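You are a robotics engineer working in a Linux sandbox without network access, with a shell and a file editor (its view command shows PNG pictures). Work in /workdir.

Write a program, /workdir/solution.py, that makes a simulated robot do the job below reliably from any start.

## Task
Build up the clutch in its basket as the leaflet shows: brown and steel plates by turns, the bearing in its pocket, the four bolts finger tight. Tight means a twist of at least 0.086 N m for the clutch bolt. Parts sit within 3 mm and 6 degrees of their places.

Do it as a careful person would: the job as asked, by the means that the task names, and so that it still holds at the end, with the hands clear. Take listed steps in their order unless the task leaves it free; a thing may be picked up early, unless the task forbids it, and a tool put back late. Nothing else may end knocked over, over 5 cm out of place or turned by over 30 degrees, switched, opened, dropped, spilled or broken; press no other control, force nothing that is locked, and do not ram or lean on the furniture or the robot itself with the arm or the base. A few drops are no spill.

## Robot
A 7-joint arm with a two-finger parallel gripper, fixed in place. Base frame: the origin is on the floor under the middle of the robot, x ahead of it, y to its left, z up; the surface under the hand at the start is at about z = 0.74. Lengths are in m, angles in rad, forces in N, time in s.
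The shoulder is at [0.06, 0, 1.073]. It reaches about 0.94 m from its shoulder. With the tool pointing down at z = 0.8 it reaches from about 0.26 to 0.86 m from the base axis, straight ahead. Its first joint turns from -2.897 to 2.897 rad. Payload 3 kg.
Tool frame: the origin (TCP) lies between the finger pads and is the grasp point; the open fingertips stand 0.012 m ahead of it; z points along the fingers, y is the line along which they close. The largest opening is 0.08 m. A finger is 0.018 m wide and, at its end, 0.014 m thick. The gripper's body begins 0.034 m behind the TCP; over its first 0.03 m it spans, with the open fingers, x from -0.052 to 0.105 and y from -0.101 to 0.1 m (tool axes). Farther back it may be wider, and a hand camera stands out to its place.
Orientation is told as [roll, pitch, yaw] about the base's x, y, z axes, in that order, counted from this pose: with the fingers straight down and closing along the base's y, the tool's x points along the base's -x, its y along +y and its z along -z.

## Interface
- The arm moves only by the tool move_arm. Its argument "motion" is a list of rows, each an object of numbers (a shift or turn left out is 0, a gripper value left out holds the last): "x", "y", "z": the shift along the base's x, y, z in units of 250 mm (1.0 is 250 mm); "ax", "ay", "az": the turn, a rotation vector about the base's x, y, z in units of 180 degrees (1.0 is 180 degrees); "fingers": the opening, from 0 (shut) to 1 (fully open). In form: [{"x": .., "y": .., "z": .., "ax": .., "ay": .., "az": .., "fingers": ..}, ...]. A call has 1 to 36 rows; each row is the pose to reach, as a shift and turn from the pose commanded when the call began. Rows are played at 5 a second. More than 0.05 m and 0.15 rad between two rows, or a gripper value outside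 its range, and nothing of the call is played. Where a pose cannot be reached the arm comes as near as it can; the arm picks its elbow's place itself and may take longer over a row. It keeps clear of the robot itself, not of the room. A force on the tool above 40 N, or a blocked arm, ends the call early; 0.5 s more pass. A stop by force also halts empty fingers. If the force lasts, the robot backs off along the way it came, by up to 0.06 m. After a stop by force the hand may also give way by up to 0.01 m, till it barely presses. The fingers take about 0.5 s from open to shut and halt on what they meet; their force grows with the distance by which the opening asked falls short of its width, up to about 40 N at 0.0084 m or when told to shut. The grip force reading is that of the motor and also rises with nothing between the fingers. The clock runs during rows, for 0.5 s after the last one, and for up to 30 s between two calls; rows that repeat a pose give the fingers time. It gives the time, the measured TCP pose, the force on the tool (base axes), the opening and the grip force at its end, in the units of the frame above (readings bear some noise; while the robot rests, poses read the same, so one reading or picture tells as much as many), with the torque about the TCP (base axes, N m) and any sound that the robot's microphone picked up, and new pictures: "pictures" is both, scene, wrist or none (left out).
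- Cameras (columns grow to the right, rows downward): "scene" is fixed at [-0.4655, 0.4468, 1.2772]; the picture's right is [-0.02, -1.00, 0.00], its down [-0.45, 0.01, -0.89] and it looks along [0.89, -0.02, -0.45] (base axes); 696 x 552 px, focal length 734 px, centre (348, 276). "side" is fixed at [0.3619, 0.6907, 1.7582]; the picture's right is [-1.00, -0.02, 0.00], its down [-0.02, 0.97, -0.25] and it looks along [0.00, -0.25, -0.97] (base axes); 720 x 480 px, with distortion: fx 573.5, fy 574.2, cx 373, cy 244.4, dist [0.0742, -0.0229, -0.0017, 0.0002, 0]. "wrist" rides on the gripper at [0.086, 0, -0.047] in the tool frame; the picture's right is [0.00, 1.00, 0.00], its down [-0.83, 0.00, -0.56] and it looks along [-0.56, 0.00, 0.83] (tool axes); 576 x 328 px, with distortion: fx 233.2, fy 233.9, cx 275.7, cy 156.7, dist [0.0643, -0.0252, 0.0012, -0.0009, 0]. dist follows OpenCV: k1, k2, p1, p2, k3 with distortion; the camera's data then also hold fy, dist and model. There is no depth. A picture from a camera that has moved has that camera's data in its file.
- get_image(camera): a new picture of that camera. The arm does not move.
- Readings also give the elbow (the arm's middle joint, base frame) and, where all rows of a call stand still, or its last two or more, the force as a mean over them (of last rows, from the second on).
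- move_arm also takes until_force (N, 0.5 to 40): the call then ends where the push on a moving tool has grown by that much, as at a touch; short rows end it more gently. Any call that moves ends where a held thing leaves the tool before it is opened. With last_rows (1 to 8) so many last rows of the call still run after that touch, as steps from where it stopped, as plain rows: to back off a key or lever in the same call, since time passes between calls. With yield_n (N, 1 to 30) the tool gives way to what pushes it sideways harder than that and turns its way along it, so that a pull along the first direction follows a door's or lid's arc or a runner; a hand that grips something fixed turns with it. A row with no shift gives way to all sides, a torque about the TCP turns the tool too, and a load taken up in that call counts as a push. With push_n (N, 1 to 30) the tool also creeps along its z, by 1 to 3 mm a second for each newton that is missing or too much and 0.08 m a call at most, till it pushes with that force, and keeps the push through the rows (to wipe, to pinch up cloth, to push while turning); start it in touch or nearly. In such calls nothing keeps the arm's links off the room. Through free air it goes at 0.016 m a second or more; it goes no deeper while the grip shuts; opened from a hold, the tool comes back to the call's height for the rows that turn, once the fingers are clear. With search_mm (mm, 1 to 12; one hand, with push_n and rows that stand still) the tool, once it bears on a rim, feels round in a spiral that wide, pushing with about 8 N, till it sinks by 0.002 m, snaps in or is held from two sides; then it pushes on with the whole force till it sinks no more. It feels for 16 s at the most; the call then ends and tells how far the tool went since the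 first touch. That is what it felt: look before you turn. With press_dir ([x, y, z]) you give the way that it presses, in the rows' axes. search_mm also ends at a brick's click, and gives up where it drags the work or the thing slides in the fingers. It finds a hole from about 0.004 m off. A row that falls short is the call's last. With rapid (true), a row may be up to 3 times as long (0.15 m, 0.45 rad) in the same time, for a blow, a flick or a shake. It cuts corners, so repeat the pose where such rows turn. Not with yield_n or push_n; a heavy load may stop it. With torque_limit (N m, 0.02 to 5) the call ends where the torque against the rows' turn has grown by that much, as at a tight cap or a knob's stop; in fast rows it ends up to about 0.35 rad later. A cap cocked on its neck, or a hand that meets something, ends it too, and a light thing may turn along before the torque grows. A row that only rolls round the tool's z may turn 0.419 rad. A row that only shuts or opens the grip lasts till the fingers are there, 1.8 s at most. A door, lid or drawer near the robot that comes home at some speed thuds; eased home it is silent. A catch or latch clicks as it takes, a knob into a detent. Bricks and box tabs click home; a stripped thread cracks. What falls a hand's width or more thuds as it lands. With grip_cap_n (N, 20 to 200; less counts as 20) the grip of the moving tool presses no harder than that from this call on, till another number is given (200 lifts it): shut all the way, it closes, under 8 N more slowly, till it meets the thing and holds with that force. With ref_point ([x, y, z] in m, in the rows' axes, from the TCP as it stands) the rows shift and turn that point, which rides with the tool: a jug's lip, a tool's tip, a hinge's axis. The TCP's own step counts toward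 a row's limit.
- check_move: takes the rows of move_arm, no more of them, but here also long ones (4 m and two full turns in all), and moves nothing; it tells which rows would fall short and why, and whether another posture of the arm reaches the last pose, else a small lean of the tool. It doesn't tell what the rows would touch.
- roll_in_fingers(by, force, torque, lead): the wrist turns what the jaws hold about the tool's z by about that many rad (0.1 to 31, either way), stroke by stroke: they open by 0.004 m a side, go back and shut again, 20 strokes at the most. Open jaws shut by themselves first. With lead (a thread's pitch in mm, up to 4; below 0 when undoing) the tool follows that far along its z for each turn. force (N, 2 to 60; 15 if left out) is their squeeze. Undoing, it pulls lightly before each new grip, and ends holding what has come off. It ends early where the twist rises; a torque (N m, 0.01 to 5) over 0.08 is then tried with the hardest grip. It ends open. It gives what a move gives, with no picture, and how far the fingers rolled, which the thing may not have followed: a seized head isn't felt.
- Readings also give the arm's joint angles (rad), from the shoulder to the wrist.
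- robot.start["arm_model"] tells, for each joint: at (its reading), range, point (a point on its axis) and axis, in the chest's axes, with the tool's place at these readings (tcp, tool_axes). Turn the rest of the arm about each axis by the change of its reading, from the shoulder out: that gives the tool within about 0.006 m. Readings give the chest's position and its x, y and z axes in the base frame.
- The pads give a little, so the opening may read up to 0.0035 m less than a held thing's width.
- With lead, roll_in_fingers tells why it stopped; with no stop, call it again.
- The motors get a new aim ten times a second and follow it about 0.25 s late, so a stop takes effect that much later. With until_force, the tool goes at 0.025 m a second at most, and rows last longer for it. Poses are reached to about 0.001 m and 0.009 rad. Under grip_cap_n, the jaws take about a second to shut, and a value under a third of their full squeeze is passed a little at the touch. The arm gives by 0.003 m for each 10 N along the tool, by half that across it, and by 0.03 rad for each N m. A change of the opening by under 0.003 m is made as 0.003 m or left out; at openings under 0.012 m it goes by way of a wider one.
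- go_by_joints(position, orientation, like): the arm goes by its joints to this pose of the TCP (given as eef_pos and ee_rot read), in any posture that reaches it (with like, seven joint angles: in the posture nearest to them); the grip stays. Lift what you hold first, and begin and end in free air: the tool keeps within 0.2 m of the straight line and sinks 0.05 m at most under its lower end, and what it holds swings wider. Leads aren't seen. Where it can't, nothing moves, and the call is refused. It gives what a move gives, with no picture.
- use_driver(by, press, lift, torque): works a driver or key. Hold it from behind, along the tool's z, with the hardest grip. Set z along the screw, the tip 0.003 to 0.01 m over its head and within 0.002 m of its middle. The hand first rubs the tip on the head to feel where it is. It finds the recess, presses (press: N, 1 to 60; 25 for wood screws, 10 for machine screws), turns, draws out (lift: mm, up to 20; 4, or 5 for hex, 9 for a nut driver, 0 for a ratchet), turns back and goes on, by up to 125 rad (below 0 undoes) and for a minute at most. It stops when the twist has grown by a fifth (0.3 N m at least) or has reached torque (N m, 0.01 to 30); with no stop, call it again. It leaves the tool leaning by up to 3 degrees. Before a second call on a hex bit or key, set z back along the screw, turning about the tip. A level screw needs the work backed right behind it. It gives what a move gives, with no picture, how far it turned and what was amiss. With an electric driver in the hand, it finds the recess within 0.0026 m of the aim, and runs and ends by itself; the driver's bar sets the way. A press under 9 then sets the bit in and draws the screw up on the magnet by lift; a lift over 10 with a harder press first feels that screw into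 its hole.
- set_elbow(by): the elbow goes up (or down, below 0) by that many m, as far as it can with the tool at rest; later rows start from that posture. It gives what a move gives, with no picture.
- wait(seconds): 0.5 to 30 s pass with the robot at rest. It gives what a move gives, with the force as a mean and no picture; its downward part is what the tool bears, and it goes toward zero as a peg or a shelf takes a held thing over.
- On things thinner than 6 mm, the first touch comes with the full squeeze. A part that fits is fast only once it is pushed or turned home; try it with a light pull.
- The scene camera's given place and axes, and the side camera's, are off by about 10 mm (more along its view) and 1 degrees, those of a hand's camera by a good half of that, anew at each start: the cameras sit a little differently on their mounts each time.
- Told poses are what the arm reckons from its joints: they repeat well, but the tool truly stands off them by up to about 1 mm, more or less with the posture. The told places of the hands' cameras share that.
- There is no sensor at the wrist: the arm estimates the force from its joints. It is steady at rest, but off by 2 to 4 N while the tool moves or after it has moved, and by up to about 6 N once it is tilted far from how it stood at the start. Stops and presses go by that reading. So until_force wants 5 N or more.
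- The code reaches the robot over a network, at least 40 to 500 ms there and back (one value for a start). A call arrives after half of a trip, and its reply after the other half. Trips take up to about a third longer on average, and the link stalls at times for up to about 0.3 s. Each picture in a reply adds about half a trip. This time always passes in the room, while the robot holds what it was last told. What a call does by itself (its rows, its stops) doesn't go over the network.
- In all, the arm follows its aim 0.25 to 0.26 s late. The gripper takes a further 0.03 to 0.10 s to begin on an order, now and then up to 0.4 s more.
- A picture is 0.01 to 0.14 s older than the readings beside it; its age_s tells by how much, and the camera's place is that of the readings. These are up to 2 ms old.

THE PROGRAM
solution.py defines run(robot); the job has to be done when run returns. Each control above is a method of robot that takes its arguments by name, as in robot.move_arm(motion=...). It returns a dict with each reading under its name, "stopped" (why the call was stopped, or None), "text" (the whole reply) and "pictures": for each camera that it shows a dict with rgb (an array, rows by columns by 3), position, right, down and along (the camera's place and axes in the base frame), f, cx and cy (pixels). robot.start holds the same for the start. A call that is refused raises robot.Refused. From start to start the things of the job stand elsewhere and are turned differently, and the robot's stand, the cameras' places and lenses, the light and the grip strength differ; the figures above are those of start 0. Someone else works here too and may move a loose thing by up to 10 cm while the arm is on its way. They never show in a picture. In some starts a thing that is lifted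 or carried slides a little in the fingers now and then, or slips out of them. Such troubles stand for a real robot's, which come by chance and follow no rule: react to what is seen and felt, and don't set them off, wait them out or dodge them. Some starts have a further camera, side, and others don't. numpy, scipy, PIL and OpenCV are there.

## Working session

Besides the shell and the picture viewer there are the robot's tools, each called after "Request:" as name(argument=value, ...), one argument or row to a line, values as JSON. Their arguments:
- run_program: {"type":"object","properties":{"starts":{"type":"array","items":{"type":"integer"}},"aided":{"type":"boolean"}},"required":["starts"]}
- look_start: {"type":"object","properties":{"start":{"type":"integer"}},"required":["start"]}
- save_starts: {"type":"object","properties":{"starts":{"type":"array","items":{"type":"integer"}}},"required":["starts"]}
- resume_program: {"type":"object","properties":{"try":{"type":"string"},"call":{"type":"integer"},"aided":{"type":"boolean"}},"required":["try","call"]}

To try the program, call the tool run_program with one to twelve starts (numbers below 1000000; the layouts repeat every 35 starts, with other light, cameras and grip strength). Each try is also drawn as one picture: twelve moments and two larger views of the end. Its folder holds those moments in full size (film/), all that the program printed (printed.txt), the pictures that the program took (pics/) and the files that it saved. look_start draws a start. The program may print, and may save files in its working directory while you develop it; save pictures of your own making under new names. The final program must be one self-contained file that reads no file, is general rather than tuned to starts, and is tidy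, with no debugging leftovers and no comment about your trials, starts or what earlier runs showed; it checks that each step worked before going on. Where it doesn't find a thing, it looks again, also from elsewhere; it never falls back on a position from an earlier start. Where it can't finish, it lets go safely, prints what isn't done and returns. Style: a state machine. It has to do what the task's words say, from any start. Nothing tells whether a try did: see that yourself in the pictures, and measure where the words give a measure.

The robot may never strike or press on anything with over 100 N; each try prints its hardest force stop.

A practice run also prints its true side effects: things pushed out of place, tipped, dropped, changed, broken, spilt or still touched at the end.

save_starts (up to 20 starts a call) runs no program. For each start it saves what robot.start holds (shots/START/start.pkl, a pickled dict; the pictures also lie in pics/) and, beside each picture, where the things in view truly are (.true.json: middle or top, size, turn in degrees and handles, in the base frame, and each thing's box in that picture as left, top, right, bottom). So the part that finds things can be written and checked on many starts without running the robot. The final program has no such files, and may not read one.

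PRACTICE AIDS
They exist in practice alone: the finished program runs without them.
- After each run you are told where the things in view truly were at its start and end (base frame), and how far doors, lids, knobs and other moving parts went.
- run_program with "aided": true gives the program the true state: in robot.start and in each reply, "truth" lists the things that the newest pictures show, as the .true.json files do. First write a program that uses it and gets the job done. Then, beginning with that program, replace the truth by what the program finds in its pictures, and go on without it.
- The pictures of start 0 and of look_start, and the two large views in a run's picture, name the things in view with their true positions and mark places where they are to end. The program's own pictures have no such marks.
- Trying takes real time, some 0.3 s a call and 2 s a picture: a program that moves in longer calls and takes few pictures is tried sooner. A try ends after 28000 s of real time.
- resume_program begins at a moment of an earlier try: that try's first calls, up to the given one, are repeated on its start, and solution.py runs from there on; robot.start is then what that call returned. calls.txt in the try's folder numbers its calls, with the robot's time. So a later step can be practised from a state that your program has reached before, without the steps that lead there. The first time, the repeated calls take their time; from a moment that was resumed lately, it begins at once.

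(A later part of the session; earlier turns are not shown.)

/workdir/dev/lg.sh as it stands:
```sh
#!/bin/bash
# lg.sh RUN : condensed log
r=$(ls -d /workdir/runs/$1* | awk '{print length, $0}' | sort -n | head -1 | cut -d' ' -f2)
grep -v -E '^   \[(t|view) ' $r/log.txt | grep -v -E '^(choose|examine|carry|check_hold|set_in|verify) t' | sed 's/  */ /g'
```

Request:
run_program(
  starts=[36,44,47,62,53,59,39,68],
  aided=true,
)

```text
start 36: the program ran to its end; ended at 1838 s after 1003 calls; force stops 1, the hardest at 40 N; side effects: none; picture: runs/027_start36/film.png
truly, at the start (base frame, m): friction plate middle [0.378, 0.456, 0.752], turned -49.0 degrees; steel plate middle [0.556, 0.293, 0.751], turned -46.0 degrees; friction plate middle [0.231, 0.606, 0.752], turned -45.0 degrees; steel plate middle [0.624, 0.404, 0.751], turned -45.0 degrees; friction plate middle [0.325, 0.7, 0.752], turned -45.0 degrees; steel plate middle [0.725, 0.459, 0.751], turned -49.0 degrees; friction plate middle [0.419, 0.794, 0.752], turned -45.0 degrees; pressure plate middle [0.585, 0.693, 0.749], turned -35.0 degrees; clutch spring middle [0.352, 0.553, 0.752], turned 73.0 degrees; clutch spring middle [0.403, 0.353, 0.752], turned 30.0 degrees; clutch spring middle [0.695, 0.613, 0.752], turned -117.0 degrees; clutch spring middle [0.384, 0.634, 0.752], turned 130.0 degrees; lifter plate middle [0.3, 0.521, 0.753], turned -40.0 degrees; release bearing middle [0.489, 0.384, 0.745], turned 176.0 degrees; clutch bolt middle [0.523, 0.478, 0.748], turned 69.0 degrees; clutch bolt middle [0.569, 0.46, 0.755], turned -45.0 degrees
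truly, at the end (base frame, m): friction plate middle [0.491, 0.552, 0.767], turned 45.0 degrees; steel plate middle [0.492, 0.552, 0.77], turned -45.0 degrees; friction plate middle [0.491, 0.552, 0.772], turned -45.0 degrees; steel plate middle [0.491, 0.552, 0.775], turned 45.0 degrees; friction plate middle [0.491, 0.552, 0.777], turned -45.0 degrees; steel plate middle [0.491, 0.552, 0.78], turned 90.0 degrees; friction plate middle [0.491, 0.552, 0.782], turned -89.0 degrees; pressure plate middle [0.491, 0.552, 0.793], turned -135.0 degrees; clutch spring middle [0.492, 0.577, 0.801], turned 60.0 degrees; clutch spring middle [0.466, 0.553, 0.801], turned 45.0 degrees; clutch spring middle [0.516, 0.553, 0.801], turned 142.0 degrees; clutch spring middle [0.491, 0.527, 0.801], turned 114.0 degrees; lifter plate middle [0.491, 0.552, 0.816], turned 45.0 degrees; release bearing middle [0.491, 0.553, 0.82], turned -89.0 degrees; clutch bolt middle [0.491, 0.577, 0.818], turned -118.0 degrees; clutch bolt middle [0.491, 0.527, 0.818], turned -62.0 degrees
Setback: the fingers missed the steel plate (t 294)
Setback: the fingers missed the steel plate (t 354)
Setback: the fingers missed the steel plate (t 429)
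Setback: the brown plate is not where it was (t 601)
The bolt has slid in the fingers. (t 1066)
The bolt has slid in the fingers. (t 1070)
The clutch is built up and its bolts are tight. (t 1838)

start 44: the program ran to its end; ended at 1429 s after 890 calls; force stops 0; side effects: none; picture: runs/027_start44/film.png
truly, at the start (base frame, m): friction plate middle [0.274, 0.417, 0.752], turned -41.0 degrees; steel plate middle [0.422, 0.274, 0.751], turned -50.0 degrees; friction plate middle [0.125, 0.571, 0.752], turned -45.0 degrees; steel plate middle [0.529, 0.341, 0.751], turned -45.0 degrees; friction plate middle [0.268, 0.618, 0.747], turned -46.0 degrees; steel plate middle [0.627, 0.405, 0.751], turned -46.0 degrees; friction plate middle [0.372, 0.79, 0.747], turned -51.0 degrees; pressure plate middle [0.511, 0.61, 0.749], turned 50.0 degrees; clutch spring middle [0.471, 0.49, 0.752], turned 176.0 degrees; clutch spring middle [0.396, 0.375, 0.752], turned -14.0 degrees; clutch spring middle [0.59, 0.545, 0.752], turned -75.0 degrees; clutch spring middle [0.408, 0.631, 0.752], turned -21.0 degrees; lifter plate middle [0.183, 0.471, 0.752], turned -39.0 degrees; release bearing middle [0.301, 0.312, 0.745], turned 54.0 degrees; clutch bolt middle [0.428, 0.39, 0.755], turned -45.0 degrees; clutch bolt middle [0.485, 0.408, 0.748], turned 169.0 degrees
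truly, at the end (base frame, m): friction plate middle [0.385, 0.516, 0.767], turned 45.0 degrees; steel plate middle [0.385, 0.517, 0.77], turned 45.0 degrees; friction plate middle [0.386, 0.518, 0.772], turned -45.0 degrees; steel plate middle [0.386, 0.517, 0.775], turned -45.0 degrees; friction plate middle [0.386, 0.518, 0.777], turned 0.0 degrees; steel plate middle [0.385, 0.517, 0.78], turned 45.0 degrees; friction plate middle [0.385, 0.517, 0.782], turned 179.0 degrees; pressure plate middle [0.386, 0.517, 0.793], turned 45.0 degrees; clutch spring middle [0.386, 0.543, 0.801], turned 160.0 degrees; clutch spring middle [0.361, 0.517, 0.801], turned -26.0 degrees; clutch spring middle [0.41, 0.517, 0.801], turned -60.0 degrees; clutch spring middle [0.385, 0.493, 0.801], turned -35.0 degrees; lifter plate middle [0.385, 0.517, 0.816], turned 45.0 degrees; release bearing middle [0.384, 0.517, 0.82], turned 66.0 degrees; clutch bolt middle [0.385, 0.542, 0.818], turned -112.0 degrees; clutch bolt middle [0.385, 0.492, 0.818], turned -21.0 degrees
Setback: the brown plate is not where it was (t 310)
Setback: no brown plate is in sight (t 336)
Setback: the bearing is not under the hand (t 629)
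The clutch is built up and its bolts are tight. (t 1429)

start 47: the program ran to its end; ended at 1790 s after 921 calls; force stops 0; side effects: none; picture: runs/027_start47/film.png
truly, at the start (base frame, m): friction plate middle [0.439, 0.375, 0.752], turned -49.0 degrees; steel plate middle [0.595, 0.225, 0.751], turned -45.0 degrees; friction plate middle [0.305, 0.536, 0.752], turned -46.0 degrees; steel plate middle [0.72, 0.315, 0.751], turned -42.0 degrees; friction plate middle [0.413, 0.624, 0.752], turned -47.0 degrees; steel plate middle [0.798, 0.485, 0.746], turned -43.0 degrees; friction plate middle [0.49, 0.723, 0.752], turned -45.0 degrees; pressure plate middle [0.697, 0.566, 0.749], turned -119.0 degrees; clutch spring middle [0.569, 0.374, 0.752], turned -42.0 degrees; clutch spring middle [0.569, 0.68, 0.752], turned 50.0 degrees; clutch spring middle [0.527, 0.612, 0.752], turned -81.0 degrees; clutch spring middle [0.609, 0.631, 0.752], turned -102.0 degrees; lifter plate middle [0.378, 0.454, 0.753], turned -45.0 degrees; release bearing middle [0.489, 0.284, 0.745], turned 19.0 degrees; clutch bolt middle [0.57, 0.316, 0.748], turned -39.0 degrees; clutch bolt middle [0.669, 0.383, 0.748], turned -120.0 degrees
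truly, at the end (base frame, m): friction plate middle [0.563, 0.482, 0.767], turned -135.0 degrees; steel plate middle [0.562, 0.481, 0.77], turned -45.0 degrees; friction plate middle [0.562, 0.481, 0.772], turned -135.0 degrees; steel plate middle [0.562, 0.482, 0.775], turned -136.0 degrees; friction plate middle [0.562, 0.481, 0.777], turned -44.0 degrees; steel plate middle [0.562, 0.481, 0.78], turned 136.0 degrees; friction plate middle [0.562, 0.482, 0.782], turned -45.0 degrees; pressure plate middle [0.562, 0.481, 0.793], turned 135.0 degrees; clutch spring middle [0.536, 0.482, 0.801], turned -30.0 degrees; clutch spring middle [0.587, 0.482, 0.801], turned 77.0 degrees; clutch spring middle [0.562, 0.506, 0.801], turned -68.0 degrees; clutch spring middle [0.561, 0.457, 0.801], turned -43.0 degrees; lifter plate middle [0.562, 0.481, 0.816], turned -135.0 degrees; release bearing middle [0.562, 0.481, 0.82], turned 20.0 degrees; clutch bolt middle [0.562, 0.507, 0.818], turned -44.0 degrees; clutch bolt middle [0.562, 0.457, 0.818], turned -41.0 degrees
Setback: the steel plate is not where it was (t 339)
Setback: the spring is not where it was (t 559)
The spring has slid in the fingers. (t 618)
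The spring has slid in the fingers. (t 704)
Setback: no viewpoint is within reach (t 815)
The clutch is built up and its bolts are tight. (t 1790)

start 62: the program ran to its end; ended at 1706 s after 983 calls; force stops 0; side effects: none; picture: runs/027_start62/film.png
truly, at the start (base frame, m): friction plate middle [0.317, 0.448, 0.752], turned -45.0 degrees; steel plate middle [0.449, 0.295, 0.747], turned -40.0 degrees; friction plate middle [0.161, 0.606, 0.752], turned -45.0 degrees; steel plate middle [0.564, 0.376, 0.751], turned -45.0 degrees; friction plate middle [0.255, 0.7, 0.752], turned -45.0 degrees; steel plate middle [0.689, 0.497, 0.748], turned -51.0 degrees; friction plate middle [0.397, 0.807, 0.748], turned -39.0 degrees; pressure plate middle [0.518, 0.65, 0.749], turned -45.0 degrees; clutch spring middle [0.328, 0.346, 0.752], turned -46.0 degrees; clutch spring middle [0.184, 0.499, 0.752], turned 50.0 degrees; clutch spring middle [0.347, 0.597, 0.752], turned 127.0 degrees; clutch spring middle [0.486, 0.737, 0.752], turned 47.0 degrees; lifter plate middle [0.233, 0.528, 0.753], turned -55.0 degrees; release bearing middle [0.421, 0.397, 0.745], turned 37.0 degrees; clutch bolt middle [0.386, 0.483, 0.748], turned 149.0 degrees; clutch bolt middle [0.467, 0.489, 0.748], turned -130.0 degrees
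truly, at the end (base frame, m): friction plate middle [0.42, 0.552, 0.767], turned 45.0 degrees; steel plate middle [0.421, 0.552, 0.77], turned 90.0 degrees; friction plate middle [0.42, 0.552, 0.772], turned -45.0 degrees; steel plate middle [0.42, 0.553, 0.775], turned -45.0 degrees; friction plate middle [0.421, 0.552, 0.777], turned -45.0 degrees; steel plate middle [0.421, 0.552, 0.78], turned -135.0 degrees; friction plate middle [0.42, 0.552, 0.782], turned -90.0 degrees; pressure plate middle [0.42, 0.552, 0.793], turned -135.0 degrees; clutch spring middle [0.396, 0.552, 0.801], turned -29.0 degrees; clutch spring middle [0.42, 0.577, 0.801], turned 33.0 degrees; clutch spring middle [0.421, 0.528, 0.801], turned -128.0 degrees; clutch spring middle [0.445, 0.552, 0.801], turned -74.0 degrees; lifter plate middle [0.42, 0.552, 0.816], turned 45.0 degrees; release bearing middle [0.42, 0.552, 0.82], turned 45.0 degrees; clutch bolt middle [0.421, 0.577, 0.818], turned -32.0 degrees; clutch bolt middle [0.421, 0.527, 0.818], turned -88.0 degrees
Setback: the brown plate is not where it was (t 402)
Setback: the bearing is not where it was (t 724)
The bolt has slid in the fingers. (t 1419)
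The clutch is built up and its bolts are tight. (t 1706)

start 53: the program ran to its end; ended at 950 s after 559 calls; force stops 1, the hardest at 40 N; side effects: none; picture: runs/027_start53/film.png
truly, at the start (base frame, m): friction plate middle [0.324, 0.342, 0.749], turned -45.0 degrees; steel plate middle [0.468, 0.215, 0.751], turned -56.0 degrees; friction plate middle [0.161, 0.535, 0.752], turned -45.0 degrees; steel plate middle [0.575, 0.314, 0.751], turned -45.0 degrees; friction plate middle [0.255, 0.629, 0.752], turned -45.0 degrees; steel plate middle [0.655, 0.4, 0.751], turned -43.0 degrees; friction plate middle [0.347, 0.715, 0.752], turned -46.0 degrees; pressure plate middle [0.483, 0.584, 0.749], turned -148.0 degrees; clutch spring middle [0.383, 0.279, 0.752], turned -28.0 degrees; clutch spring middle [0.359, 0.617, 0.752], turned 148.0 degrees; clutch spring middle [0.675, 0.485, 0.752], turned 81.0 degrees; clutch spring middle [0.612, 0.553, 0.752], turned -61.0 degrees; lifter plate middle [0.267, 0.478, 0.749], turned -48.0 degrees; release bearing middle [0.444, 0.337, 0.745], turned 129.0 degrees; clutch bolt middle [0.395, 0.416, 0.75], turned -141.0 degrees; clutch bolt middle [0.516, 0.362, 0.748], turned -160.0 degrees
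truly, at the end (base frame, m): friction plate middle [0.421, 0.481, 0.767], turned -45.0 degrees; steel plate middle [0.421, 0.482, 0.77], turned -45.0 degrees; friction plate middle [0.421, 0.482, 0.772], turned -45.0 degrees; steel plate middle [0.421, 0.482, 0.775], turned -45.0 degrees; friction plate middle [0.421, 0.482, 0.777], turned -45.0 degrees; steel plate middle [0.421, 0.482, 0.78], turned -45.0 degrees; friction plate middle [0.42, 0.481, 0.783], turned -46.0 degrees; pressure plate middle [0.421, 0.482, 0.794], turned 135.0 degrees; clutch spring middle [0.395, 0.482, 0.801], turned -29.0 degrees; clutch spring middle [0.421, 0.507, 0.801], turned 161.0 degrees; clutch spring middle [0.446, 0.482, 0.801], turned 98.0 degrees; clutch spring middle [0.421, 0.457, 0.801], turned -45.0 degrees; lifter plate middle [0.421, 0.481, 0.816], turned 45.0 degrees; release bearing middle [0.421, 0.48, 0.82], turned 165.0 degrees; clutch bolt middle [0.421, 0.507, 0.824], turned -17.0 degrees; clutch bolt middle [0.574, 0.419, 0.748], turned -155.0 degrees
The bolt has slid in the fingers. (t 701)
The bolt has slid in the fingers. (t 729)
The bolt has slid in the fingers. (t 755)
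The bolt has slid in the fingers. (t 780)
The bolt has slid in the fingers. (t 805)
The bolt has slid in the fingers. (t 831)
The bolt has slid in the fingers. (t 858)
The bolt has slid in the fingers. (t 888)
The bolt has slid in the fingers. (t 917)
The bolt has slid in the fingers. (t 944)
Not done: bolt not fitted; bolt not fitted; bolt not fitted; bolt not fitted (t 950)

start 59: the program ran to its end; ended at 1639 s after 905 calls; force stops 0; side effects: none; picture: runs/027_start59/film.png
truly, at the start (base frame, m): friction plate middle [0.387, 0.378, 0.752], turned -45.0 degrees; steel plate middle [0.578, 0.194, 0.749], turned -29.0 degrees; friction plate middle [0.231, 0.535, 0.752], turned -45.0 degrees; steel plate middle [0.665, 0.294, 0.751], turned -45.0 degrees; friction plate middle [0.325, 0.629, 0.752], turned -45.0 degrees; steel plate middle [0.711, 0.42, 0.751], turned -41.0 degrees; friction plate middle [0.419, 0.723, 0.752], turned -45.0 degrees; pressure plate middle [0.61, 0.583, 0.749], turned -43.0 degrees; clutch spring middle [0.508, 0.672, 0.752], turned -11.0 degrees; clutch spring middle [0.457, 0.582, 0.752], turned -89.0 degrees; clutch spring middle [0.71, 0.536, 0.752], turned -73.0 degrees; clutch spring middle [0.537, 0.648, 0.752], turned 52.0 degrees; lifter plate middle [0.329, 0.483, 0.75], turned -34.0 degrees; release bearing middle [0.51, 0.315, 0.745], turned 144.0 degrees; clutch bolt middle [0.534, 0.354, 0.755], turned -45.0 degrees; clutch bolt middle [0.52, 0.417, 0.749], turned -18.0 degrees
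truly, at the end (base frame, m): friction plate middle [0.492, 0.481, 0.767], turned 45.0 degrees; steel plate middle [0.492, 0.481, 0.77], turned -90.0 degrees; friction plate middle [0.491, 0.482, 0.772], turned -45.0 degrees; steel plate middle [0.491, 0.481, 0.775], turned 45.0 degrees; friction plate middle [0.492, 0.482, 0.777], turned -45.0 degrees; steel plate middle [0.491, 0.482, 0.78], turned 45.0 degrees; friction plate middle [0.491, 0.482, 0.782], turned 45.0 degrees; pressure plate middle [0.492, 0.481, 0.793], turned -135.0 degrees; clutch spring middle [0.491, 0.456, 0.801], turned -11.0 degrees; clutch spring middle [0.466, 0.482, 0.801], turned -74.0 degrees; clutch spring middle [0.516, 0.482, 0.801], turned -28.0 degrees; clutch spring middle [0.491, 0.506, 0.801], turned 38.0 degrees; lifter plate middle [0.491, 0.481, 0.816], turned 135.0 degrees; release bearing middle [0.491, 0.481, 0.82], turned -144.0 degrees; clutch bolt middle [0.491, 0.507, 0.818], turned -46.0 degrees; clutch bolt middle [0.491, 0.457, 0.818], turned -64.0 degrees
Setback: the fingers missed the steel plate (t 116)
Setback: the lifter plate is not where it was (t 664)
The clutch is built up and its bolts are tight. (t 1639)

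start 39: the program ran to its end; ended at 1471 s after 893 calls; force stops 1, the hardest at 40 N; side effects: none; picture: runs/027_start39/film.png
truly, at the start (base frame, m): friction plate middle [0.257, 0.37, 0.752], turned -40.0 degrees; steel plate middle [0.396, 0.216, 0.751], turned -47.0 degrees; friction plate middle [0.09, 0.535, 0.752], turned -45.0 degrees; steel plate middle [0.494, 0.305, 0.751], turned -45.0 degrees; friction plate middle [0.191, 0.63, 0.752], turned -45.0 degrees; steel plate middle [0.581, 0.437, 0.747], turned -40.0 degrees; friction plate middle [0.278, 0.723, 0.752], turned -45.0 degrees; pressure plate middle [0.368, 0.647, 0.749], turned -38.0 degrees; clutch spring middle [0.431, 0.575, 0.752], turned 155.0 degrees; clutch spring middle [0.138, 0.376, 0.752], turned 95.0 degrees; clutch spring middle [0.273, 0.542, 0.752], turned 146.0 degrees; clutch spring middle [0.465, 0.547, 0.752], turned -93.0 degrees; lifter plate middle [0.153, 0.447, 0.753], turned -51.0 degrees; release bearing middle [0.353, 0.294, 0.745], turned 134.0 degrees; clutch bolt middle [0.369, 0.394, 0.748], turned 0.0 degrees; clutch bolt middle [0.413, 0.338, 0.748], turned -76.0 degrees
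truly, at the end (base frame, m): friction plate middle [0.349, 0.481, 0.767], turned 45.0 degrees; steel plate middle [0.35, 0.482, 0.77], turned -45.0 degrees; friction plate middle [0.35, 0.482, 0.772], turned -45.0 degrees; steel plate middle [0.35, 0.481, 0.775], turned -45.0 degrees; friction plate middle [0.349, 0.481, 0.777], turned -45.0 degrees; steel plate middle [0.35, 0.481, 0.78], turned 45.0 degrees; friction plate middle [0.35, 0.482, 0.782], turned -45.0 degrees; pressure plate middle [0.35, 0.481, 0.793], turned -45.0 degrees; clutch spring middle [0.376, 0.482, 0.801], turned 156.0 degrees; clutch spring middle [0.325, 0.482, 0.801], turned 155.0 degrees; clutch spring middle [0.35, 0.507, 0.801], turned 147.0 degrees; clutch spring middle [0.35, 0.457, 0.801], turned -78.0 degrees; lifter plate middle [0.349, 0.482, 0.816], turned 45.0 degrees; release bearing middle [0.349, 0.482, 0.82], turned 158.0 degrees; clutch bolt middle [0.35, 0.457, 0.818], turned 12.0 degrees; clutch bolt middle [0.35, 0.507, 0.818], turned -65.0 degrees
The bolt has slid in the fingers. (t 766)
The bolt has slid in the fingers. (t 1134)
The bolt has slid in the fingers. (t 1136)
The bolt has slid in the fingers. (t 1159)
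The bolt has slid in the fingers. (t 1181)
The bolt has slid in the fingers. (t 1206)
The clutch is built up and its bolts are tight. (t 1470)

start 68: the program ran to its end; ended at 1699 s after 989 calls; force stops 2, the hardest at 40 N; side effects: none; picture: runs/027_start68/film.png
truly, at the start (base frame, m): friction plate middle [0.211, 0.411, 0.752], turned -46.0 degrees; steel plate middle [0.366, 0.244, 0.751], turned -50.0 degrees; friction plate middle [0.063, 0.561, 0.752], turned -46.0 degrees; steel plate middle [0.457, 0.332, 0.751], turned -43.0 degrees; friction plate middle [0.143, 0.657, 0.752], turned -43.0 degrees; steel plate middle [0.579, 0.458, 0.749], turned -49.0 degrees; friction plate middle [0.259, 0.77, 0.752], turned -50.0 degrees; pressure plate middle [0.405, 0.614, 0.749], turned -42.0 degrees; clutch spring middle [0.282, 0.646, 0.752], turned 14.0 degrees; clutch spring middle [0.506, 0.605, 0.752], turned 138.0 degrees; clutch spring middle [0.458, 0.56, 0.752], turned 62.0 degrees; clutch spring middle [0.242, 0.618, 0.752], turned -74.0 degrees; lifter plate middle [0.15, 0.502, 0.752], turned -54.0 degrees; release bearing middle [0.258, 0.34, 0.745], turned 146.0 degrees; clutch bolt middle [0.317, 0.375, 0.748], turned 58.0 degrees; clutch bolt middle [0.356, 0.442, 0.748], turned -39.0 degrees
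truly, at the end (base frame, m): friction plate middle [0.315, 0.517, 0.767], turned 45.0 degrees; steel plate middle [0.316, 0.517, 0.77], turned -45.0 degrees; friction plate middle [0.314, 0.518, 0.772], turned -135.0 degrees; steel plate middle [0.315, 0.517, 0.775], turned -45.0 degrees; friction plate middle [0.314, 0.517, 0.777], turned -45.0 degrees; steel plate middle [0.314, 0.517, 0.78], turned -1.0 degrees; friction plate middle [0.314, 0.517, 0.782], turned 0.0 degrees; pressure plate middle [0.315, 0.517, 0.793], turned -135.0 degrees; clutch spring middle [0.315, 0.542, 0.801], turned -16.0 degrees; clutch spring middle [0.339, 0.517, 0.801], turned -177.0 degrees; clutch spring middle [0.314, 0.492, 0.801], turned 64.0 degrees; clutch spring middle [0.289, 0.517, 0.801], turned -59.0 degrees; lifter plate middle [0.314, 0.517, 0.816], turned 45.0 degrees; release bearing middle [0.314, 0.517, 0.82], turned 138.0 degrees; clutch bolt middle [0.315, 0.542, 0.818], turned -66.0 degrees; clutch bolt middle [0.315, 0.492, 0.818], turned -24.0 degrees
Setback: the brown plate cannot be set in as it is held (t 156)
Setback: the fingers do not get at the steel plate (t 299)
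Setback: the arm was stopped on its way: stopped in row 3: the held thing left the tool; the commanded pose is now the measured one (t 657)
Setback: the lifter plate does not sit in its place (t 676)
Setback: the lifter plate does not sit in its place (t 766)
Setback: the fingers do not get at the bolt (t 1337)
The clutch is built up and its bolts are tight. (t 1699)
```

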